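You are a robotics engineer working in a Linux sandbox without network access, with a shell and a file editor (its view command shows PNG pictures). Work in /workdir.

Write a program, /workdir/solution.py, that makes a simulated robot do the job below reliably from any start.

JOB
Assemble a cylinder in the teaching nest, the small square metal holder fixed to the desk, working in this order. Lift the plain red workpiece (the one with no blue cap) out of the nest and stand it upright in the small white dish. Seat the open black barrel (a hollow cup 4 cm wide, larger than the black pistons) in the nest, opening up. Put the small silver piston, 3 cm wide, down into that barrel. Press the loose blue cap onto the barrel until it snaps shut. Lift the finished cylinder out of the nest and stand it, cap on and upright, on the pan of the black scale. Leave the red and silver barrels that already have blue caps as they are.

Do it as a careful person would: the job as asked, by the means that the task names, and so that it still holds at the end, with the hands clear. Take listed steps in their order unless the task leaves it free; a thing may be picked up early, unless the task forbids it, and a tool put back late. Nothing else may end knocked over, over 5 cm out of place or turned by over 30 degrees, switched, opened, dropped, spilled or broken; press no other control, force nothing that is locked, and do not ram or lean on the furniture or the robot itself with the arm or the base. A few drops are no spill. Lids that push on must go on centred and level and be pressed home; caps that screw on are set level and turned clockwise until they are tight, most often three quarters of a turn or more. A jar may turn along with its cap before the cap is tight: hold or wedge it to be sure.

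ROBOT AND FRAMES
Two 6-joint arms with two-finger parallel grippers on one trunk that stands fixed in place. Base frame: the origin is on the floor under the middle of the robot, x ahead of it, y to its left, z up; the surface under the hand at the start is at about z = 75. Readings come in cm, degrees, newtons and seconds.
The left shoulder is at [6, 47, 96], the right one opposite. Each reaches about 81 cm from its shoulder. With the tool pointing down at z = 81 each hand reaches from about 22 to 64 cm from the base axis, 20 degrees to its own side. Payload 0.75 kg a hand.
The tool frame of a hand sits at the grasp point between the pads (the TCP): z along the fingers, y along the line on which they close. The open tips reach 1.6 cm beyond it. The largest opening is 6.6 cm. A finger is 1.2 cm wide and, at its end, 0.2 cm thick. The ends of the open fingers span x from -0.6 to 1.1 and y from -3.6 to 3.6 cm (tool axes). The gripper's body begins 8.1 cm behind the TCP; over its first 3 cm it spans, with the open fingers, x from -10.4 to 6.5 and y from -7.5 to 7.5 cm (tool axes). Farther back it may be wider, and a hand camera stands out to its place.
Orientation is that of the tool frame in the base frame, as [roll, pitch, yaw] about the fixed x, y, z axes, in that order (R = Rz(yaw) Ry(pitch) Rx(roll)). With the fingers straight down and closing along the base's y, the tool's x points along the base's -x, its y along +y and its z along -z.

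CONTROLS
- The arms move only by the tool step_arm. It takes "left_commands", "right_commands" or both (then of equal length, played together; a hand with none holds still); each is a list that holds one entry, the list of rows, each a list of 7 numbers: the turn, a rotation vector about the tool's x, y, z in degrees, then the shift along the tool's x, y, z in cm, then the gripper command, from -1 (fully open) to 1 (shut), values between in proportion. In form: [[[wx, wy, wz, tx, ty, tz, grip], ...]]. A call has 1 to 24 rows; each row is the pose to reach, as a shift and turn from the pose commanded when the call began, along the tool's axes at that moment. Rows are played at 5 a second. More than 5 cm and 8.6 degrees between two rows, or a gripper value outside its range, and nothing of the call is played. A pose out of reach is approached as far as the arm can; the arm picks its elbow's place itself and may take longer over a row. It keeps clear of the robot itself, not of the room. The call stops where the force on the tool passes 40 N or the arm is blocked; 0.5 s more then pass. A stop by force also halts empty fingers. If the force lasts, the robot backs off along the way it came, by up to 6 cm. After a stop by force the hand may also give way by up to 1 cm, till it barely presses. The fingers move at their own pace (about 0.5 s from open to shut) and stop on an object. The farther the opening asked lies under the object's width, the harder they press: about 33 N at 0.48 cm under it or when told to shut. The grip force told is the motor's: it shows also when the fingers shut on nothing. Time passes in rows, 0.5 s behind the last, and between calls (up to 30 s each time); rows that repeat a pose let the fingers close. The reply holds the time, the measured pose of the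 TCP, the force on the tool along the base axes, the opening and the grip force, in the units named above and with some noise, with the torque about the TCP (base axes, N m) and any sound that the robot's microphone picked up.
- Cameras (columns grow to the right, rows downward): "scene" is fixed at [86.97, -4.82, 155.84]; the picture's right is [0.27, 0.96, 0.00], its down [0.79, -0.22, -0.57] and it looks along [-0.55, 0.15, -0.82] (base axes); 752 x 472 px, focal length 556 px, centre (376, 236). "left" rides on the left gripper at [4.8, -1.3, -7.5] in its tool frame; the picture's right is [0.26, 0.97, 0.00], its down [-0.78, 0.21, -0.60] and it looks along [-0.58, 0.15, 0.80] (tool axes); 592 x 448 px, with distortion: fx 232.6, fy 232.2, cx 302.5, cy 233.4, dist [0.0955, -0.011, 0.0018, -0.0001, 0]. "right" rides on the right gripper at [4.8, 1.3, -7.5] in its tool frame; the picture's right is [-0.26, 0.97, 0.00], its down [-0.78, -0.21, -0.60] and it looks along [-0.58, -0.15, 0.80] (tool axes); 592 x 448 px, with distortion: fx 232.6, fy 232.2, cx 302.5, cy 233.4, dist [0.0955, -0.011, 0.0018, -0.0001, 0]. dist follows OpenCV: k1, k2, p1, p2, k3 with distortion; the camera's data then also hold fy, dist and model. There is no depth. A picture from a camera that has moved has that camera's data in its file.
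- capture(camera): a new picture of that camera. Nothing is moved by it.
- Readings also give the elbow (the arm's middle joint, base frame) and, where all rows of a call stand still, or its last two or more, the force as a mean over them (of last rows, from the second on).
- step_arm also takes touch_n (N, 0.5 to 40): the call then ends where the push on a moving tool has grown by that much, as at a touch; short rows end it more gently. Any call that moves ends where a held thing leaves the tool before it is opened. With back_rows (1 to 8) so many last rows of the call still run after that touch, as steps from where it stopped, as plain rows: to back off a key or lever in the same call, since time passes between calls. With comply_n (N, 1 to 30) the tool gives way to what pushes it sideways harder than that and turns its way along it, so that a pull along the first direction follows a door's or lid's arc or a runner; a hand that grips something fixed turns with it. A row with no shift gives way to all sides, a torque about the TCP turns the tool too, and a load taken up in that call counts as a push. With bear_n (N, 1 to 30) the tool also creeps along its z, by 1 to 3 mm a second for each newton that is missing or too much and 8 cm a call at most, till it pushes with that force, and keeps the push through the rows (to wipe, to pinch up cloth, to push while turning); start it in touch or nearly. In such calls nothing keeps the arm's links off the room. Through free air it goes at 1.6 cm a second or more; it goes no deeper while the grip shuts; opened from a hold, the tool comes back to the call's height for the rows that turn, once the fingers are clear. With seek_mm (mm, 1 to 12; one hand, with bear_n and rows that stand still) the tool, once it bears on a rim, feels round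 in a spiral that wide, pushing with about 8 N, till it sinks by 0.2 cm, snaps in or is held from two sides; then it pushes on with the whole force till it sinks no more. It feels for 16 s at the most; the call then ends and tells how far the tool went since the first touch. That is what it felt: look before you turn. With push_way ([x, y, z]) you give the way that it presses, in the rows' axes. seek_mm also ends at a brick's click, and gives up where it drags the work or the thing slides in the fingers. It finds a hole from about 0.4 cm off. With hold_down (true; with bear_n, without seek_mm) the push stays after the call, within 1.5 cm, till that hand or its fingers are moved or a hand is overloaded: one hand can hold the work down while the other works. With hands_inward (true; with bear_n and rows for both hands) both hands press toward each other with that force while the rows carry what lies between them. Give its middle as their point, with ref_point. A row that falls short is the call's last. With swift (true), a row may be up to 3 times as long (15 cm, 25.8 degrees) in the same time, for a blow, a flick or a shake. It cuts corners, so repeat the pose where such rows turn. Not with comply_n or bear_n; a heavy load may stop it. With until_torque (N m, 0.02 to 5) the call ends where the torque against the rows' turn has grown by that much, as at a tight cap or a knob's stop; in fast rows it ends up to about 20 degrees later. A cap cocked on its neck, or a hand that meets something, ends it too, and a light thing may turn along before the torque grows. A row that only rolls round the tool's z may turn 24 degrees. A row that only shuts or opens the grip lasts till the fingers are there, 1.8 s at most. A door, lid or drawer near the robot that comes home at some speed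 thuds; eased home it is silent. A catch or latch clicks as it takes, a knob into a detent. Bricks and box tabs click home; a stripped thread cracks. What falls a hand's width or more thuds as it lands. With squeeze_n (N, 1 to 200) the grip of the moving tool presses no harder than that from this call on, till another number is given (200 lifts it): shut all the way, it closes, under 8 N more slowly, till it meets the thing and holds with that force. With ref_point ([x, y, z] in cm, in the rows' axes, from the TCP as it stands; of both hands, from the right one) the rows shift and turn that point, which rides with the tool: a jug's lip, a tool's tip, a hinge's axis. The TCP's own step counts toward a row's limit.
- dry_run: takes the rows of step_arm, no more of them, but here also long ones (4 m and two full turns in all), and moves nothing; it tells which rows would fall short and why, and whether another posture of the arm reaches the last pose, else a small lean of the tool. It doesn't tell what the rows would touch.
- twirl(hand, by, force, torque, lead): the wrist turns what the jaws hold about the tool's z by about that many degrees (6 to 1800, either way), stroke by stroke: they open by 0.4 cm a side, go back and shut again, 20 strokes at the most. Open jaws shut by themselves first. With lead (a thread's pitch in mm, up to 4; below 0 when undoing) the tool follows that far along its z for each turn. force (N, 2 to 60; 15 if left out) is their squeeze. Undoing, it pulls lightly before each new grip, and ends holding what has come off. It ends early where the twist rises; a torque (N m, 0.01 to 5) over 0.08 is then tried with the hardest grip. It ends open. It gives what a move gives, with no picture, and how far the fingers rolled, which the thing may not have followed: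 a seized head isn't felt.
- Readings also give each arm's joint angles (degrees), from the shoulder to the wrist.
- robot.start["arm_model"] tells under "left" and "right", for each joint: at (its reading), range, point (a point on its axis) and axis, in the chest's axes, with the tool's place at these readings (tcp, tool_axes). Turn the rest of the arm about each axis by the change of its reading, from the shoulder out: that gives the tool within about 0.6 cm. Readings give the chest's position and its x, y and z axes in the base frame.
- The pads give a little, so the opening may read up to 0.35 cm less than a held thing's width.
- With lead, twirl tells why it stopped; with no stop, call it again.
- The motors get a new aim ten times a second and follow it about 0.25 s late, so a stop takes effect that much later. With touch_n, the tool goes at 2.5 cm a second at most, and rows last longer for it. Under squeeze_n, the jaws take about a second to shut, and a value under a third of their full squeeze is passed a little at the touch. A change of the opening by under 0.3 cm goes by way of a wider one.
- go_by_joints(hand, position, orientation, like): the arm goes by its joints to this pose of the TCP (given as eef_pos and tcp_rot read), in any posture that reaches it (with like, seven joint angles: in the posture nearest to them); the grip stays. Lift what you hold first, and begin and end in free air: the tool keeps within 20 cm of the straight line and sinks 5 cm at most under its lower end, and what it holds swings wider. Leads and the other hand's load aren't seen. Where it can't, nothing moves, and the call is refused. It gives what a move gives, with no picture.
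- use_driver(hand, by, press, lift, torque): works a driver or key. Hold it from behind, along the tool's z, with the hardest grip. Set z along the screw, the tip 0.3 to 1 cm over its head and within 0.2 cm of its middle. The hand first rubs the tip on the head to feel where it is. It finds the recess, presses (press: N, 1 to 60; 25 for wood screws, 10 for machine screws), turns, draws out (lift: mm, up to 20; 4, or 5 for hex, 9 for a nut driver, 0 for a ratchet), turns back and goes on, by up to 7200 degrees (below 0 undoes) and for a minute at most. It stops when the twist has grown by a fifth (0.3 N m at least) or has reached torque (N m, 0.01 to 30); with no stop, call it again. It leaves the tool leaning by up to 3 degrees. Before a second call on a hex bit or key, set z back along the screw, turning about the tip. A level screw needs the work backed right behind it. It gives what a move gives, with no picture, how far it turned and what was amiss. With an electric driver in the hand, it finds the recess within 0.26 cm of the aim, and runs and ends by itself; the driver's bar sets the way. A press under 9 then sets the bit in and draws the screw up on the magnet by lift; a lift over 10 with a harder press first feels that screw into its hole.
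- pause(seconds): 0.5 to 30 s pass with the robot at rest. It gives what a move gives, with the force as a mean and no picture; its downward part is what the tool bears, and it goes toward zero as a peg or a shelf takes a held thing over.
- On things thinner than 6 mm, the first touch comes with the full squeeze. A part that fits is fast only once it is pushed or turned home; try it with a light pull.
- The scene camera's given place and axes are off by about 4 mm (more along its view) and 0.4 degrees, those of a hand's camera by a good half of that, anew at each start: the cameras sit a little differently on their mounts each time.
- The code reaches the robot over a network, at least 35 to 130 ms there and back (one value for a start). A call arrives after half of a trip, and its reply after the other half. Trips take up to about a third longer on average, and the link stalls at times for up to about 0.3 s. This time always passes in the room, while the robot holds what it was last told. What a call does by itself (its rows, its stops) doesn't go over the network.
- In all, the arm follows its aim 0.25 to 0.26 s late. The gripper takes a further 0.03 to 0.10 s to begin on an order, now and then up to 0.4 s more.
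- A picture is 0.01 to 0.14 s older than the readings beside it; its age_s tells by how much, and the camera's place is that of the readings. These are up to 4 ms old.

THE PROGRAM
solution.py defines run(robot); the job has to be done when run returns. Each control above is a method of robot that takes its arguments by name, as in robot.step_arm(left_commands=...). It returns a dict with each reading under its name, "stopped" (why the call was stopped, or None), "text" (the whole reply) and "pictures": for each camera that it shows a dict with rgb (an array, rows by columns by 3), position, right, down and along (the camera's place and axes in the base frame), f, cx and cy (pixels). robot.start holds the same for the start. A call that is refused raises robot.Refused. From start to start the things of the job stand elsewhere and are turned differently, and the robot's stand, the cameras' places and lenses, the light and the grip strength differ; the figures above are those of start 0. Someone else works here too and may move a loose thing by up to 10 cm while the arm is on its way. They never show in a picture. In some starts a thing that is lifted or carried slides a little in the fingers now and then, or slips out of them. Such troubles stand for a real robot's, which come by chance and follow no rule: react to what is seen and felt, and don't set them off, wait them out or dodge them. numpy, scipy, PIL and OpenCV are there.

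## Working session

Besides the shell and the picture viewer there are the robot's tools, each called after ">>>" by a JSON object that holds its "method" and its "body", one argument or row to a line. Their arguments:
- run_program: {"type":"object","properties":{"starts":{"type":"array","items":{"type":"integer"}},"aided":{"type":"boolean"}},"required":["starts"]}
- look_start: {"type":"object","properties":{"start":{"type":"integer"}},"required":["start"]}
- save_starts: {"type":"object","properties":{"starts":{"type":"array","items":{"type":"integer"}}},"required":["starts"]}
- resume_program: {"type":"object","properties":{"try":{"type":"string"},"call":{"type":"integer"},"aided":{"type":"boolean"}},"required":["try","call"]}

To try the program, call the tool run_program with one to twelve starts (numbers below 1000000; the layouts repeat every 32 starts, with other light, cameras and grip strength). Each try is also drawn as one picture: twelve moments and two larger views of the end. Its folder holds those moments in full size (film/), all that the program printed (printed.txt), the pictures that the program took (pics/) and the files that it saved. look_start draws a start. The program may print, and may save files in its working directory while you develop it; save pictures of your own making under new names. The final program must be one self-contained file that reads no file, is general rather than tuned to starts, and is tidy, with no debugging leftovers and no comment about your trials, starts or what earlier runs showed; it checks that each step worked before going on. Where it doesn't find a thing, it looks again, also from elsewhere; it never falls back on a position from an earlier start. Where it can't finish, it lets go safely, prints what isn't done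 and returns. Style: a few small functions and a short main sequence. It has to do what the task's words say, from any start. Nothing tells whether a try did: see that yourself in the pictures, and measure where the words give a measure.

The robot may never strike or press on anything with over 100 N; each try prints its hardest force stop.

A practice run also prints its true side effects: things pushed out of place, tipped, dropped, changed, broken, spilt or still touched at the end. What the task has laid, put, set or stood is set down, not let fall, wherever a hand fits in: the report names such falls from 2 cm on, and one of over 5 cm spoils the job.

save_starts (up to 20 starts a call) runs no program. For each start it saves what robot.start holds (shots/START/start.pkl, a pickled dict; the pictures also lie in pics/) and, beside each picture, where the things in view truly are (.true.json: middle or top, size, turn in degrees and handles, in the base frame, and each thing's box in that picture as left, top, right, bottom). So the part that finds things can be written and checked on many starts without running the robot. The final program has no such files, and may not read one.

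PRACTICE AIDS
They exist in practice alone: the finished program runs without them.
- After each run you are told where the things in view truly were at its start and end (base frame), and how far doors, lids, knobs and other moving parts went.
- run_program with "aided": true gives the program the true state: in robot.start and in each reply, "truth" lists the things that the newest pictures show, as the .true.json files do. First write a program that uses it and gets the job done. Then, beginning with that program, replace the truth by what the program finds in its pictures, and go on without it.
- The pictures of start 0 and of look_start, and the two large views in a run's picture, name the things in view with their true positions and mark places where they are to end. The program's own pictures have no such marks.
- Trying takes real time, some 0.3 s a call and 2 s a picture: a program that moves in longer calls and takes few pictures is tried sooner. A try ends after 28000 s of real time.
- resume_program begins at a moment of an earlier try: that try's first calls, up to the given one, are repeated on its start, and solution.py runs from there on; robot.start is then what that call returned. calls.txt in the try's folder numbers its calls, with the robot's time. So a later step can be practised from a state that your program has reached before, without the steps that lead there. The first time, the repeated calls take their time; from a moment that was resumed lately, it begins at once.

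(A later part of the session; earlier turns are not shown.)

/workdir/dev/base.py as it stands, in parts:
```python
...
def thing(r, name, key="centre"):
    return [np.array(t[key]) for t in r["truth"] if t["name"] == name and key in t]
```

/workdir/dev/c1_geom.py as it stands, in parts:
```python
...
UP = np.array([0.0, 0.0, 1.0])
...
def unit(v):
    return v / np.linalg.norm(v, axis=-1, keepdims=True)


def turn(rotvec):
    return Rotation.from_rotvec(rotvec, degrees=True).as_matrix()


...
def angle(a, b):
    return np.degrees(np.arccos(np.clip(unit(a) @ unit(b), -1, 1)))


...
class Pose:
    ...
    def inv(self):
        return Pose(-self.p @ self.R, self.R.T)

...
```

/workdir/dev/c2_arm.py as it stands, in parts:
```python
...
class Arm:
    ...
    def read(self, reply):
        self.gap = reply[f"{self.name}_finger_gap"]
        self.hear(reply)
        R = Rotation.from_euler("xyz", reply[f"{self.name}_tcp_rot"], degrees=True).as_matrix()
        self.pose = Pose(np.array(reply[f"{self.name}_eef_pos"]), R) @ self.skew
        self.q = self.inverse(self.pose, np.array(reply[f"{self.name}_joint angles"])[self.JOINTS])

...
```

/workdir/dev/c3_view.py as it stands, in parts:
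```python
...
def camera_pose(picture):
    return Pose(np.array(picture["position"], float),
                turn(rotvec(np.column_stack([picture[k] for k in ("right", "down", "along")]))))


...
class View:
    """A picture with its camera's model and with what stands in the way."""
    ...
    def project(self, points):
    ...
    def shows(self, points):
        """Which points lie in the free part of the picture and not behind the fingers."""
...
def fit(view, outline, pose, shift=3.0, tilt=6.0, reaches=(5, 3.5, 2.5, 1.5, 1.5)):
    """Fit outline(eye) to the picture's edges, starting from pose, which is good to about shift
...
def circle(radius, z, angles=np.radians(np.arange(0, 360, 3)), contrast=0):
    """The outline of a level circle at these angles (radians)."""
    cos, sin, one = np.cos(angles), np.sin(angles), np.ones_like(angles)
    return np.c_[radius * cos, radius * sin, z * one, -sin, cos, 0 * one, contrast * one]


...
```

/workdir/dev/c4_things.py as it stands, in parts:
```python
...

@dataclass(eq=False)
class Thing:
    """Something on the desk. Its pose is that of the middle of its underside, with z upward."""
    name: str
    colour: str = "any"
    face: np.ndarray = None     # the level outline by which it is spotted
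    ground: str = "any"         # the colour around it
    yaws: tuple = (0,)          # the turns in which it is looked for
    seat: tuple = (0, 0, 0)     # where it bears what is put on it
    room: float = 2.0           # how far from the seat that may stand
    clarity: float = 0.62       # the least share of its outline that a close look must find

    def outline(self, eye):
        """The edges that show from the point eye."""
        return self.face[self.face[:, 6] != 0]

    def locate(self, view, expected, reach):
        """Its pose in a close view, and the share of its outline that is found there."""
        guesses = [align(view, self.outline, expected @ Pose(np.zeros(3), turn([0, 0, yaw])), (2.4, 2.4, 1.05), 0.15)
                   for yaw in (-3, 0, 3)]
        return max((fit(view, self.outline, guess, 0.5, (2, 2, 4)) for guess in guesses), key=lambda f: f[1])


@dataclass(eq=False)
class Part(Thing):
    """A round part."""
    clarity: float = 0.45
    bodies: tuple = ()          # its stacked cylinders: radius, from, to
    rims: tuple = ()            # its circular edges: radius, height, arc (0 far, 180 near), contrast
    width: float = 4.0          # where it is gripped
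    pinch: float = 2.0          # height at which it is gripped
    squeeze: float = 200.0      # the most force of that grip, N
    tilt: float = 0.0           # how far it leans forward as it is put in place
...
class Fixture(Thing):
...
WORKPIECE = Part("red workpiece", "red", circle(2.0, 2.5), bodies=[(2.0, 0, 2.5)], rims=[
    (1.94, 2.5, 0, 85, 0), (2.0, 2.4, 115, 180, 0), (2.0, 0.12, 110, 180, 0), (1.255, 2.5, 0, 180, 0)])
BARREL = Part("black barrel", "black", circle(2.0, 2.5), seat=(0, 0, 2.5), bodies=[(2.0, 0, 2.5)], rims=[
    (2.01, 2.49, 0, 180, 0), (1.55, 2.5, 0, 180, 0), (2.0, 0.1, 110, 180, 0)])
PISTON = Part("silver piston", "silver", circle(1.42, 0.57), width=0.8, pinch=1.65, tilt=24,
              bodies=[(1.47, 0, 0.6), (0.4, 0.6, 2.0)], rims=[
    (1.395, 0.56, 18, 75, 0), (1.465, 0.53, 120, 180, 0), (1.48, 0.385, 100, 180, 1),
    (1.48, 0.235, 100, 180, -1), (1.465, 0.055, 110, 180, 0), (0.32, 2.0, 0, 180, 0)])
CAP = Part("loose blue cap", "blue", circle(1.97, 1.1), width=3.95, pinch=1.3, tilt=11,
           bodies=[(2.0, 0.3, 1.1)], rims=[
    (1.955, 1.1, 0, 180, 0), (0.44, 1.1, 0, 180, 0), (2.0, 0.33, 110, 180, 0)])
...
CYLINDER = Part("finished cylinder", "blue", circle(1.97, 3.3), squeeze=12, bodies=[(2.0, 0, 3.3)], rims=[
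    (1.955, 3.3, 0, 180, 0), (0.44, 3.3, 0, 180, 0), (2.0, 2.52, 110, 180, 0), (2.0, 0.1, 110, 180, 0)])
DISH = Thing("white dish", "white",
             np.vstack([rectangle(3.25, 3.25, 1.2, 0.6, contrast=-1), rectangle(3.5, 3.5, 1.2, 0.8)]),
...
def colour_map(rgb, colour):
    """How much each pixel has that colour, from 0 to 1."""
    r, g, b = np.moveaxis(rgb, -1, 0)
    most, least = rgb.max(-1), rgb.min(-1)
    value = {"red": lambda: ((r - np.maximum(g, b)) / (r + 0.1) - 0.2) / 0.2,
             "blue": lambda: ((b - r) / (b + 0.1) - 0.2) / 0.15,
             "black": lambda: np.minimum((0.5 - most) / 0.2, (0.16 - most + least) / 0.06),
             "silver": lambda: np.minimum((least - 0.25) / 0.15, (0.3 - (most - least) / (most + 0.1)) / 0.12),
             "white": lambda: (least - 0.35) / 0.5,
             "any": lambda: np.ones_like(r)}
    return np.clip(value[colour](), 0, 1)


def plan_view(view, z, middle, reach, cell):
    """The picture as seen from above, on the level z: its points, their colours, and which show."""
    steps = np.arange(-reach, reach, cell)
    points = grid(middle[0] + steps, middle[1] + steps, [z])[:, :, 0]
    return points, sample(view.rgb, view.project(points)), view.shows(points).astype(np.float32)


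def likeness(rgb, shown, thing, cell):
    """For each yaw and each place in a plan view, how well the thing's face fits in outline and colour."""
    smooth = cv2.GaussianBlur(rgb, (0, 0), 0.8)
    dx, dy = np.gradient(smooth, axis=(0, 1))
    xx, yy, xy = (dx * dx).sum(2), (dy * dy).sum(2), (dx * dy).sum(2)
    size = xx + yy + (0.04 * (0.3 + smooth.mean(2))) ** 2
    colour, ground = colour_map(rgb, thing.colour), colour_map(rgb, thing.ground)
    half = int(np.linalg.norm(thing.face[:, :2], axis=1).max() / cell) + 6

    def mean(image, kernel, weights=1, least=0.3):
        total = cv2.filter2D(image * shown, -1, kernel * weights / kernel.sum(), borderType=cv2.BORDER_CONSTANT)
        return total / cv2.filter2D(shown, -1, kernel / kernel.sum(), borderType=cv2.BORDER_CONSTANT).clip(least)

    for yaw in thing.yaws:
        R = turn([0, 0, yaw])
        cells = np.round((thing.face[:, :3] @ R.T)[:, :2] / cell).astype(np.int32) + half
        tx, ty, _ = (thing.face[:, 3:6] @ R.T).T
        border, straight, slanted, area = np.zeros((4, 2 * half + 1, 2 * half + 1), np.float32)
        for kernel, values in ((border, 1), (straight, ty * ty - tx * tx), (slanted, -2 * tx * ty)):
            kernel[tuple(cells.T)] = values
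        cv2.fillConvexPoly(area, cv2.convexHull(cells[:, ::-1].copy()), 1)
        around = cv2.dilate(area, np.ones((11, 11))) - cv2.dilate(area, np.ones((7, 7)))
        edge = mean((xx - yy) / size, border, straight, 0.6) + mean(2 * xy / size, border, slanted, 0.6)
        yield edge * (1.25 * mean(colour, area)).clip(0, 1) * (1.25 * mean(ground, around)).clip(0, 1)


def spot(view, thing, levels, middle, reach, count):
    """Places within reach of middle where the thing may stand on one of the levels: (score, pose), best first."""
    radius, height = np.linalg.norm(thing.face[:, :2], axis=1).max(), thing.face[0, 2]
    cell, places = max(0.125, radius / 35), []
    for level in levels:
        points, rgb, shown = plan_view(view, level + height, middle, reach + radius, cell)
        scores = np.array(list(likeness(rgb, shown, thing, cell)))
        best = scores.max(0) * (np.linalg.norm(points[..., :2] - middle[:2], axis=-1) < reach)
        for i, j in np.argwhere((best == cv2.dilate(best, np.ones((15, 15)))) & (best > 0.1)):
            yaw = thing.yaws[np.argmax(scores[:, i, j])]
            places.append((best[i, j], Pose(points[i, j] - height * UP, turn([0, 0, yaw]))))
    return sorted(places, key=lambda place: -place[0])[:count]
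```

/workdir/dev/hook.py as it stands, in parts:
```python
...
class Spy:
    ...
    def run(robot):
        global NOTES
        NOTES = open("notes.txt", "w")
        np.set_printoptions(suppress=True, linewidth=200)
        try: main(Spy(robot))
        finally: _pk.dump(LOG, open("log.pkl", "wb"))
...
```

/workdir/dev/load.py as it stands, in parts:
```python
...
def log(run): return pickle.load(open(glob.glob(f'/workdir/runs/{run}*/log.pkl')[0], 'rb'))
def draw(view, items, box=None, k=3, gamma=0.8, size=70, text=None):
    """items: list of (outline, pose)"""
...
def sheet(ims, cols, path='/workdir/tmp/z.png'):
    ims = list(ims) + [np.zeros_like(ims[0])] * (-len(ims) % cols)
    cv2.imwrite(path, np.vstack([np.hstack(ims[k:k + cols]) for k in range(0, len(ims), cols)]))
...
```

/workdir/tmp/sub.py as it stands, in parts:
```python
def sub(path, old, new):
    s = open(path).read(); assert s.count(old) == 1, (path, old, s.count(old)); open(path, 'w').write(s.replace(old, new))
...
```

```bash
cd /workdir && cat > tmp/d1.py <<'E'
exec(open('dev/load.py').read())
import re, ast
def lview(L,i,name):
    st=L[i].get('state') or L[i-1]['state']; h=st['hands'][name=='right']; s=L[0]['r']
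    mount = Pose(np.array(s[name + '_eef_pos']), Rotation.from_euler('xyz', s[name + '_tcp_rot'], degrees=True).as_matrix()).inv @ camera_pose(s['pictures'][name])
    gap=next(x['r'][name+'_finger_gap'] for x in L[i::-1] if name+'_finger_gap' in x['r'])
    pic=L[i]['r']['pictures'][name]; tool=camera_pose(pic)@mount.inv@Pose(*h['skew'])
    return pic,(tool@Pose(*h['eye'])),tool,gap
cases=[]
for d in sorted(glob.glob('/workdir/runs/026_*')):
    L=pickle.load(open(d+'/log.pkl','rb')); c=None
    for l in open(d+'/notes.txt'):
        m=re.match(r'\[(\d+)\] (BEFORE|AFTER|TRUE|LOOK|DROP) (.*)',l)
        if not m: continue
        i=int(m[1])
        if m[2]=='BEFORE': c=dict(run=d[-11:].split('_')[-1],part=m[3].strip(),before=L[i]['r']['pictures']['scene'],looks=[],nest=L[i].get('state',L[i-1].get('state'))['nest'])
        if m[2]=='DROP': c['mode']='real' if ' real ' in l else 'tilt'
        if m[2]=='AFTER': c['after']=L[i]['r']['pictures']['scene']
        if m[2]=='TRUE': c['true']=ast.literal_eval(m[3]); cases.append(c)
        if m[2]=='LOOK':
            name='left' if ' left ' in l else 'right'; pic,eye,tool,gap=lview(L,i,name)
            c['looks'].append(dict(pic=pic,eye=(eye.p,eye.R),tool=(tool.p,tool.R),gap=gap,hand=name))
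pickle.dump(cases,open('tmp/cases.pkl','wb'))
for k,c in enumerate(cases): print(k,c['run'],c['part'],c['mode'],c['true']['centre'],c['true']['tilt'],c['true']['yaw'],len(c['looks']))
E
python3 tmp/d1.py
cat > tmp/cs.py <<'E'
exec(open('/workdir/dev/load.py').read())
cases=pickle.load(open('/workdir/tmp/cases.pkl','rb'))
PARTS={p.name:p for p in (WORKPIECE,BARREL,PISTON,CAP,CYLINDER)}
def cview(l): return View(l['pic'],Pose(*l['eye']),Pose(*l['tool']),l['gap'])
E
cat > tmp/d2.py <<'E'
exec(open('tmp/cs.py').read())
ims=[]
for k,c in enumerate(cases):
    if c['true']['tilt']<3: continue
    v=cview(c['looks'][1 if len(c['looks'])>1 else 0]); p=np.array(c['true']['centre'])
    ims.append(draw(v,[],box=v.project(p),k=2,size=70,text=f"{k} {c['true']['tilt']}"))
sheet(ims,6)
E
python3 tmp/d2.py
```

```text
0 start1 loose blue cap tilt [35.4, -8.0, 75.5] 0 180.0 3
1 start1 silver piston tilt [37.7, -16.6, 75.9] 127 -160.0 3
2 start1 black barrel real [38.2, -14.6, 76.2] 0 101.0 3
3 start1 red workpiece real [45.3, -14.5, 76.2] 0 -101.0 3
4 start11 loose blue cap tilt [38.9, -9.9, 75.5] 0 163.0 3
5 start11 silver piston tilt [36.8, -13.1, 76.0] 0 143.0 3
6 start11 black barrel real [46.2, -8.9, 76.2] 180 -18.0 3
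7 start11 red workpiece tilt [20.4, -4.5, 77.0] 90 -175.0 3
8 start13 loose blue cap real [47.8, -6.7, 75.8] 173 3.0 3
9 start13 silver piston tilt [34.6, -4.6, 75.9] 127 -117.0 3
10 start13 black barrel real [42.5, 2.8, 76.2] 0 27.0 3
11 start13 red workpiece real [42.6, -14.6, 76.2] 180 -19.0 3
12 start14 loose blue cap tilt [41.1, -15.1, 75.5] 180 -158.0 3
13 start14 silver piston tilt [36.7, -12.8, 75.9] 128 90.0 3
14 start14 black barrel real [48.1, 0.3, 76.2] 0 -162.0 3
15 start14 red workpiece tilt [49.1, -20.7, 76.2] 0 100.0 3
16 start16 loose blue cap tilt [42.0, -10.7, 75.5] 0 84.0 3
17 start16 silver piston tilt [40.3, -17.0, 75.9] 127 -95.0 3
18 start16 black barrel tilt [37.1, 1.5, 77.0] 90 109.0 3
19 start16 red workpiece real [50.8, -11.6, 77.2] 102 132.0 3
20 start18 loose blue cap real [48.2, -6.7, 75.8] 173 139.0 3
21 start18 silver piston tilt [27.5, -13.0, 76.4] 96 -126.0 3
22 start18 black barrel real [54.5, -6.6, 77.0] 90 7.0 3
23 start18 red workpiece tilt [33.1, -25.8, 76.2] 0 98.0 3
24 start2 loose blue cap tilt [34.4, -14.9, 75.5] 0 38.0 3
25 start2 silver piston tilt [34.3, -15.6, 77.0] 127 -149.0 3
26 start2 black barrel real [41.9, -10.4, 76.2] 0 86.0 3
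27 start2 red workpiece tilt [34.8, -24.9, 76.2] 0 -2.0 3
28 start3 silver piston tilt [41.0, -12.7, 76.0] 0 -44.0 3
29 start3 red workpiece tilt [41.7, -10.5, 76.6] 170 -163.0 3
30 start5 loose blue cap tilt [44.0, -14.4, 75.5] 0 116.0 3
31 start5 silver piston tilt [33.6, -21.3, 76.0] 0 35.0 3
32 start5 black barrel tilt [47.1, -7.9, 77.0] 90 -7.0 3
33 start5 red workpiece tilt [36.6, -2.7, 77.0] 90 -158.0 3
34 start6 loose blue cap tilt [35.1, -17.5, 75.5] 180 142.0 3
35 start6 silver piston real [55.8, -12.4, 75.9] 127 52.0 3
36 start6 black barrel real [59.6, -8.4, 76.2] 180 -55.0 3
37 start6 red workpiece tilt [49.2, -12.3, 76.2] 180 -126.0 3
38 start8 loose blue cap tilt [41.4, -8.3, 75.5] 0 113.0 3
39 start8 silver piston tilt [39.2, -18.5, 76.0] 0 -93.0 3
40 start8 black barrel real [39.9, -4.6, 76.8] 17 48.0 3
41 start9 loose blue cap tilt [40.5, -18.6, 75.5] 180 -145.0 3
42 start9 silver piston tilt [35.0, -5.6, 75.9] 127 11.0 3
43 start9 black barrel real [46.6, -7.9, 77.0] 90 172.0 3
44 start9 red workpiece tilt [23.0, -14.4, 76.2] 0 -3.0 3
```

View /workdir/tmp/z.png

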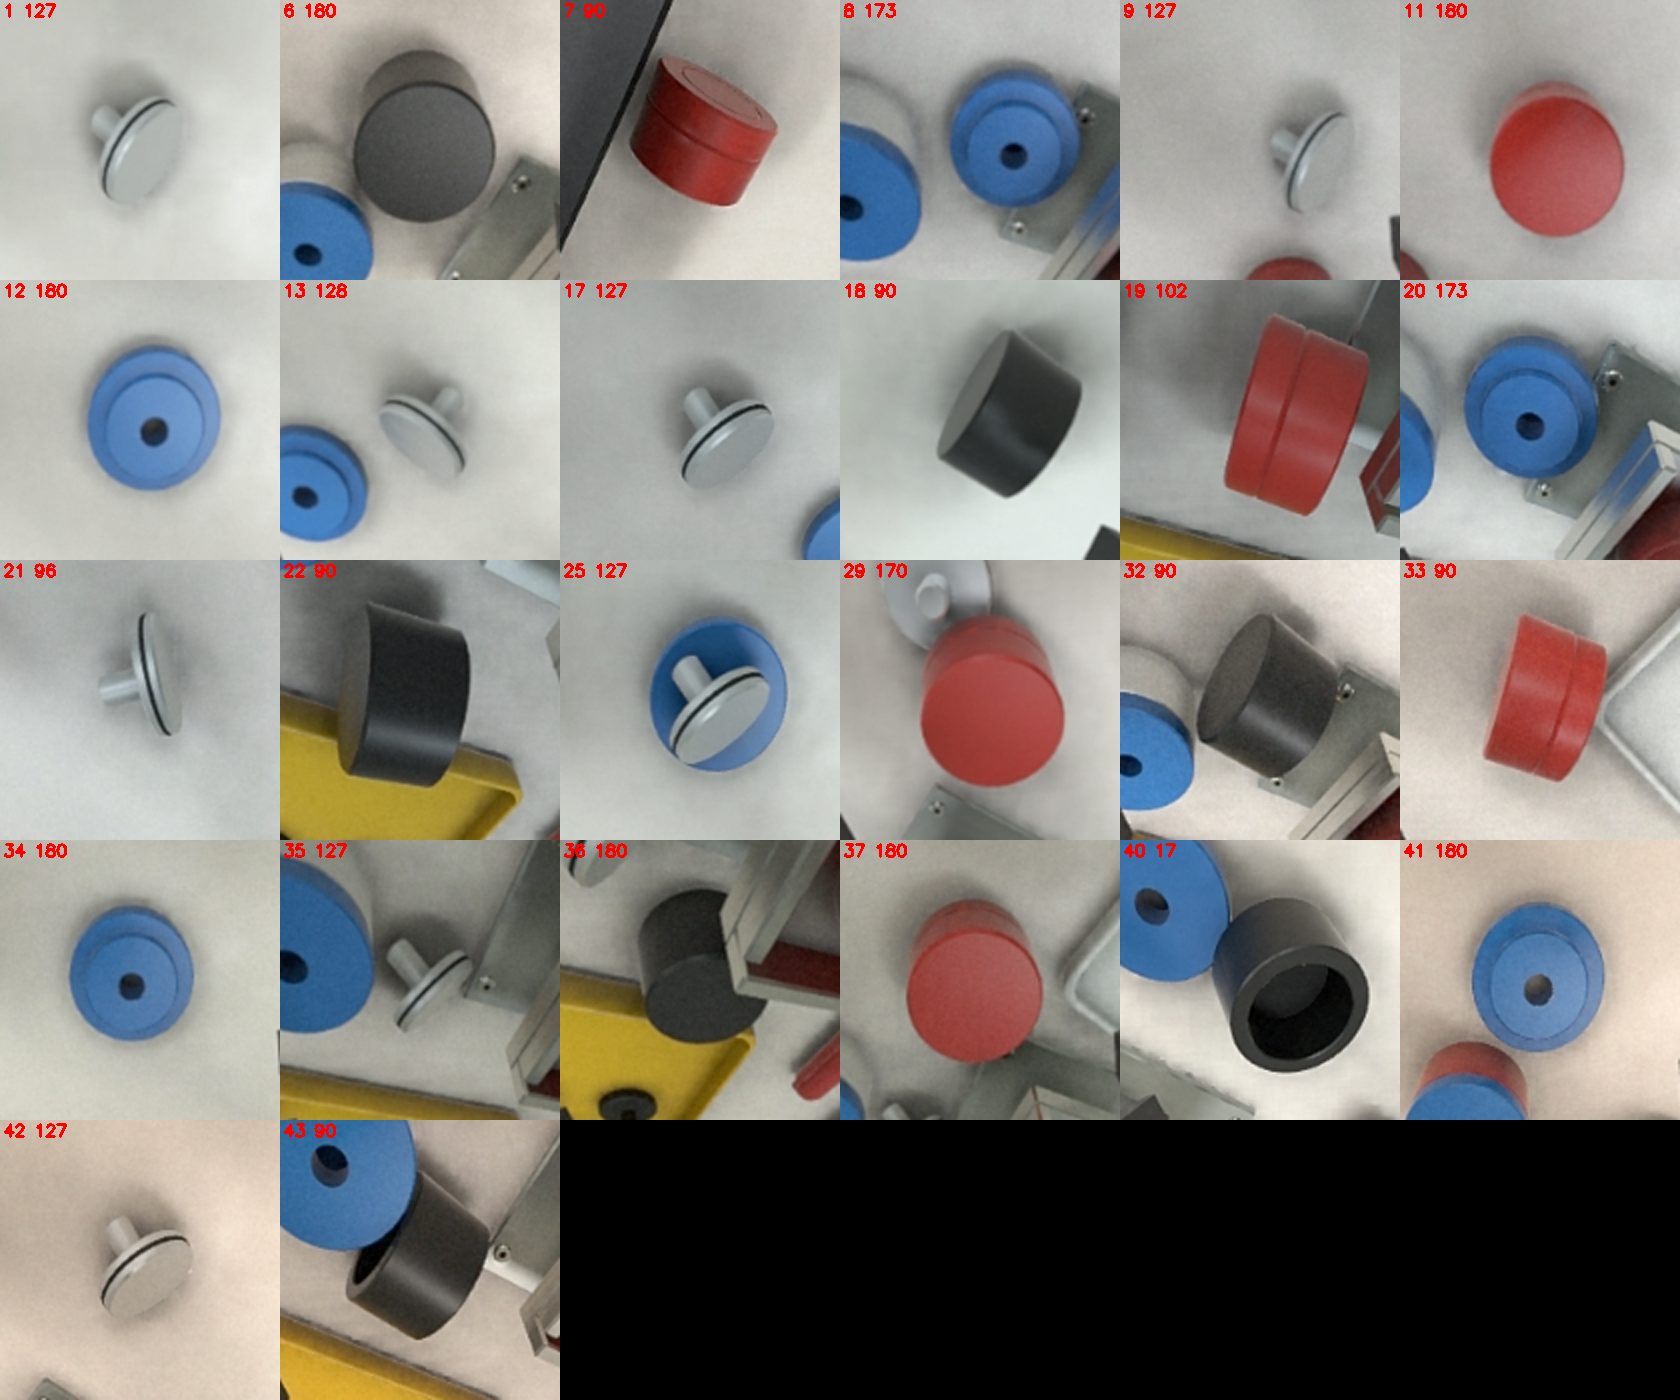

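```bash
cd /workdir && mkdir -p dev/old/v025 && cp dev/c[0-9]_*.py dev/old/v025/ && cat tmp/sub.py && cat > tmp/p1.py <<'E'
exec(open('tmp/sub.py').read())
sub(T,'''    def locate(self, view, expected, reach):
        """Its pose in a close view, and''','''    def faces(self, eye):
        """The ways in which it may be turned, each with the level outline that it then shows."""
        for yaw in self.yaws:
            R = turn([0, 0, yaw])
            yield R, self.face[:, :3] @ R.T, self.face[:, 3:6] @ R.T

    def locate(self, view, expected, reach):
        """Its pose in a close view, and''')
sub(T,'''@dataclass(eq=False)
class Fixture(Thing):''','''@dataclass(eq=False)
class Fallen(Part):
    """A part that may lie any way. Its pose is that of the middle of its widest piece."""

    @classmethod
    def of(cls, part, colour, *marks):
        radius, low, high = part.bodies[0]
        middle = (low + high) / 2
        rims = [(r, z) for r, *ends in part.bodies for z in ends] + list(marks)
        return cls(part.name, colour, circle(2.8, 0), width=2 * radius, pinch=0.3, squeeze=part.squeeze,
                   bodies=np.array(part.bodies) - [0, middle, middle], rims=[(r, z - middle, 0, 180, 0) for r, z in rims])

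    def outline(self, eye):
        marks = super().outline(eye)
        x, y, z = (marks[:, :3] + np.geomspace(0.1, 3, 12)[:, None, None] * unit(eye - marks[:, :3])).T
        hidden = [(np.hypot(x, y) < radius - 0.04) & (z > low + 0.02) & (z < high - 0.02) for radius, low, high in self.bodies]
        return marks[~np.any(hidden, axis=(0, 2))]

    def faces(self, eye):
        def flat(points):
            return eye + (points - eye) * eye[2] / (eye[2] - points[:, 2:])

        for k, height in enumerate(np.linspace(-1, 1, NDIR)):
            R = turn([0, 0, 137.5 * k]) @ turn([0, np.degrees(np.arccos(height)), 0])
            marks = self.outline(eye @ R)
            points, tangents = marks[:, :3] @ R.T, marks[:, 3:6] @ R.T
            yield R, flat(points), unit(flat(points + 0.01 * tangents) - flat(points))
NDIR = 300


@dataclass(eq=False)
class Fixture(Thing):''')
sub(T,'''    return np.clip(value[colour](), 0, 1)''','''    return np.clip(sum(value[word]().clip(0) for word in colour.split()), 0, 1)''')
sub(T,'''def likeness(rgb, shown, thing, cell):
    """For each yaw and each place in a plan view, how well the thing's face fits in outline and colour."""''','''def likeness(rgb, shown, thing, faces, cell):
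    """For each of the thing's faces and each place in a plan view, how well it fits in outline and colour."""''')
sub(T,'''    for yaw in thing.yaws:
        R = turn([0, 0, yaw])
        cells = np.round((thing.face[:, :3] @ R.T)[:, :2] / cell).astype(np.int32) + half
        tx, ty, _ = (thing.face[:, 3:6] @ R.T).T
''','''    for R, points, tangents in faces:
        cells = np.round(points[:, :2] / cell).astype(np.int32).clip(-half, half) + half
        tx, ty, _ = tangents.T
''')
sub(T,'''        scores = np.array(list(likeness(rgb, shown, thing, cell)))''','''        faces = list(thing.faces(view.pose.p - [*middle[:2], level]))
        scores = np.array(list(likeness(rgb, shown, thing, faces, cell)))''')
sub(T,'''            yaw = thing.yaws[np.argmax(scores[:, i, j])]
            places.append((best[i, j], Pose(points[i, j] - height * UP, turn([0, 0, yaw]))))''','''            places.append((best[i, j], Pose(points[i, j] - height * UP, faces[np.argmax(scores[:, i, j])][0])))''')
sub(T,'''DISH = Thing(''','''FALLEN = {WORKPIECE: Fallen.of(WORKPIECE, "red", (1.255, 2.5), (2.0, 1.7)),
          BARREL: Fallen.of(BARREL, "black", (1.55, 2.5)),
          PISTON: Fallen.of(PISTON, "silver", (1.48, 0.385), (1.48, 0.235)),
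          CAP: Fallen.of(CAP, "blue", (0.44, 1.1), (0.44, 0.0), (1.5, 0.0)),
          CYLINDER: Fallen.of(CYLINDER, "black blue", (2.0, 2.5), (0.44, 3.3))}
DISH = Thing(''')
E
python3 tmp/p1.py
cat > tmp/d3.py <<'E'
exec(open('tmp/cs.py').read())
from multiprocessing import Pool
cv2.setNumThreads(1)
def one(a):
    k,j=a; c=cases[k]; v=cview(c['looks'][j]); m=FALLEN[PARTS[c['part']]]
    p=np.array(c['true']['centre'])+np.r_[np.random.default_rng(k).uniform(-1.5,1.5,2),0]; t=time.time()
    places=spot(v,m,np.arange(75.5,82.6,1),p,4,12)
    return [(s,q.p,q.R) for s,q in places],time.time()-t
jobs=[(k,j) for k,c in enumerate(cases) for j in (0,)]
with Pool(2) as P: res=P.map(one,jobs[:4])
for j,(r,t) in zip(jobs,res):
    print(j,cases[j[0]]['true']['centre'],cases[j[0]]['true']['tilt'],'%.1f s'%t)
    for s,p,R in r[:6]: print('   %.2f'%s,p,round(angle(R[:,2],UP)))
E
time python3 tmp/d3.py
```

```text
def sub(path, old, new):
    s = open(path).read(); assert s.count(old) == 1, (path, old, s.count(old)); open(path, 'w').write(s.replace(old, new))
def between(path, a, b, new):
    s = open(path).read(); i = s.index(a); j = s.index(b, i) if b else len(s); open(path, 'w').write(s[:i] + new + s[j:])
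G, A, V, T, H, J = ['/workdir/dev/' + n for n in 'c1_geom.py c2_arm.py c3_view.py c4_things.py c5_hand.py c6_job.py'.split()]
(0, 0) [35.4, -8.0, 75.5] 0 37.1 s
   0.95 [35.89 -8.37 75.5 ] 7
   0.93 [35.64 -8.49 76.5 ] 7
   0.81 [35.26 -8.62 77.5 ] 19
   0.70 [35.01 -8.62 78.5 ] 22
   0.57 [34.76 -8.62 79.5 ] 29
   0.44 [34.39 -8.74 80.5 ] 29
(1, 0) [37.7, -16.6, 75.9] 127 37.1 s
   0.69 [ 37.31 -17.05  78.5 ] 167
   0.68 [ 37.56 -17.05  77.5 ] 171
   0.64 [ 37.56 -16.92  76.5 ] 167
   0.63 [ 37.19 -17.17  79.5 ] 152
   0.60 [ 37.69 -16.92  75.5 ] 167
   0.55 [ 36.94 -17.3   80.5 ] 157
(2, 0) [38.2, -14.6, 76.2] 0 35.9 s
   0.97 [ 39.18 -14.88  75.5 ] 161
   0.94 [ 38.93 -15.    76.5 ] 161
   0.85 [ 38.31 -15.25  77.5 ] 18
   0.65 [ 37.93 -15.38  78.5 ] 18
   0.50 [ 37.81 -15.13  79.5 ] 18
   0.42 [ 37.18 -15.63  80.5 ] 85
(3, 0) [45.3, -14.5, 76.2] 0 36.4 s
   0.92 [ 46.01 -14.84  75.5 ] 180
   0.92 [ 45.88 -14.96  76.5 ] 165
   0.81 [ 45.51 -14.84  77.5 ] 161
   0.61 [ 45.13 -15.09  78.5 ] 161
   0.44 [ 44.76 -15.34  79.5 ] 169
   0.34 [ 44.63 -15.59  80.5 ] 180
real	1m15.534s
user	2m19.327s
sys	0m0.753s
```

```bash
cd /workdir && cat > tmp/d4.py <<'E'
exec(open('tmp/cs.py').read())
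import cProfile,pstats
cv2.setNumThreads(1)
c=cases[1]; v=cview(c['looks'][0]); m=FALLEN[PARTS[c['part']]]; p=np.array(c['true']['centre'])
cProfile.run('spot(v,m,[76],p,4,12)','tmp/prof')
pstats.Stats('tmp/prof').sort_stats('tottime').print_stats(8)
print(cv2.__version__, np.__version__)
E
python3 tmp/d4.py | tail -20
```

```text
Wed Dec 23 20:51:02 2026    tmp/prof

         328239 function calls in 4.949 seconds

   Ordered by: internal time
   List reduced from 151 to 8 due to restriction <8>

   ncalls  tottime  percall  cumtime  percall filename:lineno(function)
     2400    3.890    0.002    3.890    0.002 {filter2D}
      300    0.120    0.000    0.649    0.002 /workdir/dev/c4_things.py:75(outline)
     1192    0.089    0.000    0.216    0.000 /workdir/dev/c3_view.py:130(lines)
    12882    0.079    0.000    0.079    0.000 {method 'reduce' of 'numpy.ufunc' objects}
      301    0.077    0.000    4.183    0.014 /workdir/dev/c4_things.py:159(likeness)
     1200    0.055    0.000    4.024    0.003 /workdir/dev/c4_things.py:168(mean)


4.12.0 2.3.5
```

```bash
cd /workdir && cat > tmp/d3.py <<'E'
exec(open('tmp/cs.py').read())
from multiprocessing import Pool
cv2.setNumThreads(1)
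NDIR=200; CELL=float(sys.argv[1]); reach=3.5
def one(a):
    k,j=a; c=cases[k]; v=cview(c['looks'][j]); m=FALLEN[PARTS[c['part']]]
    mid=np.array(c['true']['centre'])+np.r_[np.random.default_rng(k).uniform(-1.5,1.5,2),0]; t=time.time(); out=[]
    for level in (76,78,80):
        points,rgb,shown=plan_view(v,level,mid,reach+2.5,CELL); faces=list(m.faces(v.pose.p-[*mid[:2],level]))
        near=np.linalg.norm(points[...,:2]-mid[:2],axis=-1)<reach
        for (R,P,_),s in zip(faces,likeness(rgb,shown,m,faces,CELL)):
            i=np.unravel_index(np.argmax(s*near),s.shape); n=len(np.unique(np.round(P[:,:2]/CELL),axis=0))
            out.append((s[i],n,points[i],R))
    return out,time.time()-t
jobs=[(k,j) for k,c in enumerate(cases) for j in (0,2)]
with Pool(2) as P: res=P.map(one,jobs)
pickle.dump(dict(zip(jobs,res)),open(f'tmp/cand_{CELL}.pkl','wb')); print(np.mean([t for r,t in res]))
E
time python3 tmp/d3.py 0.18
```

```text
6.196317256821526
real	5m2.226s
user	8m44.767s
sys	0m0.892s
```

```bash
cd /workdir && cat > tmp/d5.py <<'E'
exec(open('tmp/cs.py').read())
from multiprocessing import Pool
cv2.setNumThreads(1)
cand=pickle.load(open('tmp/cand_0.18.pkl','rb'))
def flipped(m,pose):
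    mid=(m.bodies[:,1].min()+m.bodies[:,2].max())/2*0
    return pose@Pose(np.zeros(3),turn([180,0,0]))
def one(a):
    k,j=a; c=cases[k]; v=cview(c['looks'][j]); m=FALLEN[PARTS[c['part']]]
    top=sorted(cand[a][0],key=lambda x:-x[0]*x[1]**0.5)[:15]; out=[]
    for rank,(s,n,p,R) in enumerate(top):
        for flip in (0,1):
            pose=Pose(p,R@turn([180*flip,0,0]))
            pose,share=fit(v,m.outline,pose,1.5,15.0,(6,5,3.5,2.5,1.5,1.5))
            marks=m.outline(pose.inv@v.pose.p); sh=v.shows(pose@marks[:,:3])
            out.append((share,sh.sum(),s,rank,flip,pose.p,pose.R))
    return out
with Pool(2) as P: res=P.map(one,list(cand))
pickle.dump(dict(zip(cand,res)),open('tmp/fits.pkl','wb'))
E
time python3 tmp/d5.py
cat > tmp/d6.py <<'E'
exec(open('tmp/cs.py').read())
fits=pickle.load(open('tmp/fits.pkl','rb')); ims=[]; bad=0
for (k,j),out in fits.items():
    c=cases[k]; m=FALLEN[PARTS[c['part']]]
    share,n,s,rank,flip,p,R=max(out,key=lambda f:(f[0]-0.3)*f[1]); tilt=angle(R[:,2],UP)
    err=p-c['true']['centre']; ok=abs(tilt-c['true']['tilt'])<14 and np.linalg.norm(err)<2.2
    right=[f for f in out if abs(angle(f[6][:,2],UP)-c['true']['tilt'])<14]; r=max(right,key=lambda f:(f[0]-0.3)*f[1]) if right else None
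    print(k,j,c['part'][-9:],c['true']['tilt'],'-> %.0f share %.2f n %d s %.2f rank %d flip %d'%(tilt,share,n,s,rank,flip),err,'' if ok else 'BAD '+('none' if r is None else 'share %.2f n %d'%r[:2]))
    if not ok or share<0.5: ims.append(draw(cview(c['looks'][j]),[(m.outline,Pose(p,R))],k=2,text=f"{k},{j} {c['true']['tilt']} {tilt:.0f}"))
    bad+=not ok
print(bad); sheet(ims[:30],6)
E
python3 tmp/d6.py
```

```text
0 0  blue cap 0 -> 3 share 0.86 n 208 s 0.94 rank 3 flip 0 [ 0.52 -0.42  0.07] 
0 2  blue cap 0 -> 1 share 0.86 n 210 s 0.88 rank 10 flip 0 [ 0.78 -0.51  0.18] 
1 0 er piston 127 -> 7 share 0.47 n 386 s 0.74 rank 9 flip 1 [-0.3  -0.39  1.74] BAD share 0.49 n 256
1 2 er piston 127 -> 170 share 0.56 n 274 s 0.76 rank 5 flip 0 [ 0.15 -0.04  0.83] BAD share 0.55 n 260
2 0 ck barrel 0 -> 1 share 0.93 n 276 s 0.77 rank 11 flip 0 [ 0.38 -0.47 -0.1 ] 
2 2 ck barrel 0 -> 1 share 0.91 n 276 s 0.80 rank 7 flip 0 [ 0.04 -0.47 -0.09] 
3 0 workpiece 0 -> 1 share 0.87 n 312 s 0.71 rank 5 flip 0 [ 0.43 -0.37 -0.14] 
3 2 workpiece 0 -> 1 share 0.86 n 308 s 0.74 rank 3 flip 0 [ 0.01 -0.4  -0.16] 
4 0  blue cap 0 -> 4 share 0.88 n 194 s 0.94 rank 0 flip 0 [ 0.03 -0.01  0.11] 
4 2  blue cap 0 -> 3 share 0.85 n 208 s 0.71 rank 13 flip 1 [ 0.28  0.14 -0.  ] 
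5 0 er piston 0 -> 20 share 0.82 n 388 s 0.69 rank 3 flip 0 [ 0.27  0.32 -2.09] BAD share 0.81 n 390
5 2 er piston 0 -> 28 share 0.74 n 380 s 0.73 rank 1 flip 0 [ 0.04  0.13 -1.9 ] BAD share 0.70 n 348
6 0 ck barrel 180 -> 179 share 0.86 n 190 s 0.76 rank 2 flip 0 [ 0.07  0.08 -0.2 ] 
6 2 ck barrel 180 -> 179 share 0.84 n 190 s 0.71 rank 2 flip 0 [-0.01 -0.15 -0.26] 
7 0 workpiece 90 -> 91 share 0.75 n 330 s 0.51 rank 7 flip 1 [-0.2   0.16 -0.07] 
7 2 workpiece 90 -> 103 share 0.69 n 330 s 0.30 rank 14 flip 0 [-0.04 -0.45  1.05] 
8 0  blue cap 173 -> 173 share 0.66 n 300 s 0.75 rank 9 flip 0 [-0.25  0.97 -0.23] 
8 2  blue cap 173 -> 179 share 0.65 n 300 s 0.71 rank 1 flip 0 [-0.14  0.32 -0.49] 
9 0 er piston 127 -> 3 share 0.43 n 368 s 0.62 rank 13 flip 1 [-0.81  1.76 -2.15] BAD share 0.45 n 268
9 2 er piston 127 -> 134 share 0.57 n 274 s 0.64 rank 13 flip 0 [-0.72  2.1   1.1 ] BAD share 0.57 n 274
10 0 ck barrel 0 -> 1 share 0.91 n 282 s 0.87 rank 0 flip 0 [ 0.23  0.38 -0.34] 
10 2 ck barrel 0 -> 1 share 0.84 n 282 s 0.75 rank 8 flip 0 [ 0.08  0.19 -0.37] 
11 0 workpiece 180 -> 176 share 0.82 n 226 s 0.79 rank 11 flip 0 [ 0.61  0.63 -0.08] 
11 2 workpiece 180 -> 176 share 0.76 n 226 s 0.93 rank 1 flip 0 [ 0.33  0.69 -0.15] 
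12 0  blue cap 180 -> 4 share 0.86 n 212 s 0.78 rank 0 flip 1 [-0.07  0.34  0.04] BAD share 0.69 n 298
12 2  blue cap 180 -> 178 share 0.67 n 298 s 0.69 rank 10 flip 0 [ 0.05  0.32 -0.06] 
13 0 er piston 128 -> 150 share 0.50 n 260 s 0.75 rank 0 flip 0 [-0.29 -0.02  0.53] BAD share 0.40 n 272
13 2 er piston 128 -> 44 share 0.43 n 340 s 0.67 rank 8 flip 1 [0.18 0.08 0.65] BAD share 0.45 n 266
14 0 ck barrel 0 -> 5 share 0.82 n 284 s 0.75 rank 9 flip 0 [ 0.42  0.91 -0.87] 
14 2 ck barrel 0 -> 4 share 0.89 n 284 s 0.72 rank 3 flip 0 [-0.2   0.41 -0.89] 
15 0 workpiece 0 -> 1 share 0.83 n 316 s 0.76 rank 1 flip 0 [-0.    0.25 -0.02] 
15 2 workpiece 0 -> 1 share 0.83 n 312 s 0.73 rank 7 flip 0 [ 0.09  0.23 -0.02] 
16 0  blue cap 0 -> 1 share 0.80 n 210 s 0.86 rank 5 flip 0 [0.11 0.4  0.26] 
16 2  blue cap 0 -> 4 share 0.88 n 206 s 0.92 rank 2 flip 0 [0.37 0.66 0.25] 
17 0 er piston 127 -> 142 share 0.56 n 262 s 0.79 rank 4 flip 0 [-0.25  0.17  1.67] BAD share 0.47 n 252
17 2 er piston 127 -> 159 share 0.45 n 270 s 0.70 rank 9 flip 0 [-0.14  0.07  0.47] BAD share 0.44 n 260
18 0 ck barrel 90 -> 88 share 0.83 n 196 s 0.77 rank 0 flip 1 [ 0.53  0.71 -0.14] 
18 2 ck barrel 90 -> 87 share 0.80 n 196 s 0.77 rank 3 flip 0 [0.62 0.51 0.05] 
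19 0 workpiece 102 -> 98 share 0.67 n 330 s 0.52 rank 2 flip 1 [-0.13  0.53  0.08] 
19 2 workpiece 102 -> 102 share 0.71 n 246 s 0.39 rank 11 flip 1 [0.41 0.88 0.23] 
20 0  blue cap 173 -> 172 share 0.67 n 300 s 0.84 rank 12 flip 1 [-0.11 -0.28 -0.15] 
20 2  blue cap 173 -> 172 share 0.71 n 300 s 0.71 rank 4 flip 0 [-0.24 -0.66 -0.49] 
21 0 er piston 96 -> 53 share 0.41 n 330 s 0.44 rank 5 flip 1 [-1.15 -0.59  1.67] BAD none
21 2 er piston 96 -> 79 share 0.41 n 330 s 0.41 rank 0 flip 0 [-1.15 -0.56 -0.81] BAD share 0.36 n 284
22 0 ck barrel 90 -> 90 share 0.72 n 196 s 0.67 rank 10 flip 1 [ 0.18 -0.69  0.18] 
22 2 ck barrel 90 -> 92 share 0.74 n 286 s 0.68 rank 0 flip 0 [-0.14 -1.03 -0.29] 
23 0 workpiece 0 -> 2 share 0.88 n 310 s 0.80 rank 14 flip 1 [-0.12  0.11  0.07] 
23 2 workpiece 0 -> 3 share 0.91 n 262 s 0.74 rank 8 flip 0 [-0.03  0.23  0.07] 
24 0  blue cap 0 -> 4 share 0.88 n 194 s 0.89 rank 7 flip 0 [-0.07  0.07  0.42] 
24 2  blue cap 0 -> 1 share 0.89 n 208 s 0.89 rank 4 flip 0 [-0.32 -0.12  0.41] 
25 0 er piston 127 -> 125 share 0.83 n 288 s 0.62 rank 0 flip 0 [-0.11  0.55  0.13] 
25 2 er piston 127 -> 127 share 0.83 n 286 s 0.46 rank 14 flip 0 [0.19 0.83 0.32] 
26 0 ck barrel 0 -> 1 share 0.95 n 274 s 0.87 rank 1 flip 0 [-0.07  0.11  0.25] 
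26 2 ck barrel 0 -> 2 share 0.84 n 276 s 0.82 rank 13 flip 0 [-0.34 -0.04  0.19] 
27 0 workpiece 0 -> 0 share 0.89 n 314 s 0.91 rank 0 flip 1 [0.02 0.06 0.11] 
27 2 workpiece 0 -> 1 share 0.86 n 314 s 0.69 rank 14 flip 0 [-0.26 -0.1   0.07] 
28 0 er piston 0 -> 23 share 0.82 n 386 s 0.75 rank 0 flip 0 [ 0.24  0.28 -1.89] BAD share 0.82 n 386
28 2 er piston 0 -> 14 share 0.82 n 382 s 0.60 rank 5 flip 0 [ 0.21  0.51 -1.64] BAD share 0.82 n 380
29 0 workpiece 170 -> 171 share 0.82 n 242 s 0.82 rank 10 flip 0 [ 0.08  0.34 -0.2 ] 
29 2 workpiece 170 -> 171 share 0.76 n 238 s 0.80 rank 7 flip 0 [-0.04  0.31 -0.15] 
30 0  blue cap 0 -> 3 share 0.82 n 210 s 0.84 rank 13 flip 0 [ 0.11 -0.11  0.12] 
30 2  blue cap 0 -> 3 share 0.86 n 194 s 0.91 rank 2 flip 0 [ 0.06 -0.01  0.1 ] 
31 0 er piston 0 -> 165 share 0.95 n 318 s 0.60 rank 14 flip 1 [ 0.4  -0.09 -1.86] BAD share 0.82 n 368
31 2 er piston 0 -> 2 share 0.76 n 350 s 0.54 rank 12 flip 1 [ 0.25 -0.18 -1.46] 
32 0 ck barrel 90 -> 90 share 0.82 n 196 s 0.61 rank 2 flip 1 [ 0.16  0.06 -0.27] 
32 2 ck barrel 90 -> 92 share 0.79 n 194 s 0.69 rank 0 flip 0 [-0.02  0.11 -0.27] 
33 0 workpiece 90 -> 92 share 0.74 n 330 s 0.49 rank 2 flip 1 [ 0.25  0.13 -0.38] 
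33 2 workpiece 90 -> 90 share 0.75 n 250 s 0.56 rank 7 flip 1 [ 0.06  0.05 -0.25] 
34 0  blue cap 180 -> 177 share 0.70 n 300 s 0.78 rank 0 flip 0 [ 0.15 -0.3  -0.19] 
34 2  blue cap 180 -> 175 share 0.76 n 298 s 0.85 rank 9 flip 1 [-0.06 -0.31 -0.13] 
35 0 er piston 127 -> 51 share 0.52 n 346 s 0.55 rank 2 flip 1 [ 4.66  0.98 -0.08] BAD share 0.45 n 300
35 2 er piston 127 -> 124 share 0.54 n 346 s 0.51 rank 13 flip 0 [-3.89  2.08 -1.35] BAD share 0.54 n 346
36 0 ck barrel 180 -> 179 share 0.70 n 194 s 0.48 rank 0 flip 1 [ 0.25  0.17 -0.6 ] 
36 2 ck barrel 180 -> 177 share 0.81 n 194 s 0.74 rank 7 flip 0 [-0.4   0.42 -0.47] 
37 0 workpiece 180 -> 178 share 0.67 n 240 s 0.84 rank 1 flip 0 [ 0.42 -0.11 -0.39] 
37 2 workpiece 180 -> 177 share 0.73 n 234 s 0.87 rank 2 flip 0 [ 0.5  -0.42 -0.2 ] 
38 0  blue cap 0 -> 2 share 0.83 n 210 s 0.91 rank 11 flip 0 [-0.33  0.8   0.36] 
38 2  blue cap 0 -> 2 share 0.87 n 208 s 0.89 rank 14 flip 0 [-0.05  0.55  0.25] 
39 0 er piston 0 -> 163 share 0.94 n 318 s 0.68 rank 5 flip 0 [-0.17  1.12 -1.68] BAD share 0.81 n 366
39 2 er piston 0 -> 15 share 0.83 n 382 s 0.61 rank 10 flip 0 [ 0.04  0.78 -1.44] BAD share 0.76 n 348
40 0 ck barrel 17 -> 16 share 0.84 n 284 s 0.76 rank 4 flip 0 [-0.23  0.74  0.03] 
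40 2 ck barrel 17 -> 18 share 0.78 n 282 s 0.83 rank 0 flip 0 [0.09 0.58 0.02] 
41 0  blue cap 180 -> 178 share 0.78 n 296 s 0.74 rank 6 flip 0 [ 0.08  0.01 -0.13] 
41 2  blue cap 180 -> 1 share 0.87 n 212 s 0.90 rank 5 flip 0 [ 4.6  -0.64  2.3 ] BAD share 0.72 n 282
42 0 er piston 127 -> 22 share 0.52 n 350 s 0.77 rank 5 flip 1 [-0.24 -0.29  1.54] BAD share 0.44 n 260
42 2 er piston 127 -> 178 share 0.45 n 262 s 0.69 rank 6 flip 0 [-0.02 -0.23  0.54] BAD share 0.40 n 246
43 0 ck barrel 90 -> 102 share 0.61 n 286 s 0.66 rank 4 flip 0 [ 0.32  0.22 -0.43] 
43 2 ck barrel 90 -> 86 share 0.75 n 286 s 0.78 rank 4 flip 0 [ 0.02 -0.43 -0.13] 
44 0 workpiece 0 -> 6 share 0.77 n 310 s 0.76 rank 12 flip 1 [ 0.2  -0.15 -0.31] 
44 2 workpiece 0 -> 1 share 0.84 n 308 s 0.86 rank 11 flip 1 [-0.01 -0.11 -0.21] 
23
real	1m27.899s
user	2m40.240s
sys	0m0.509s
```

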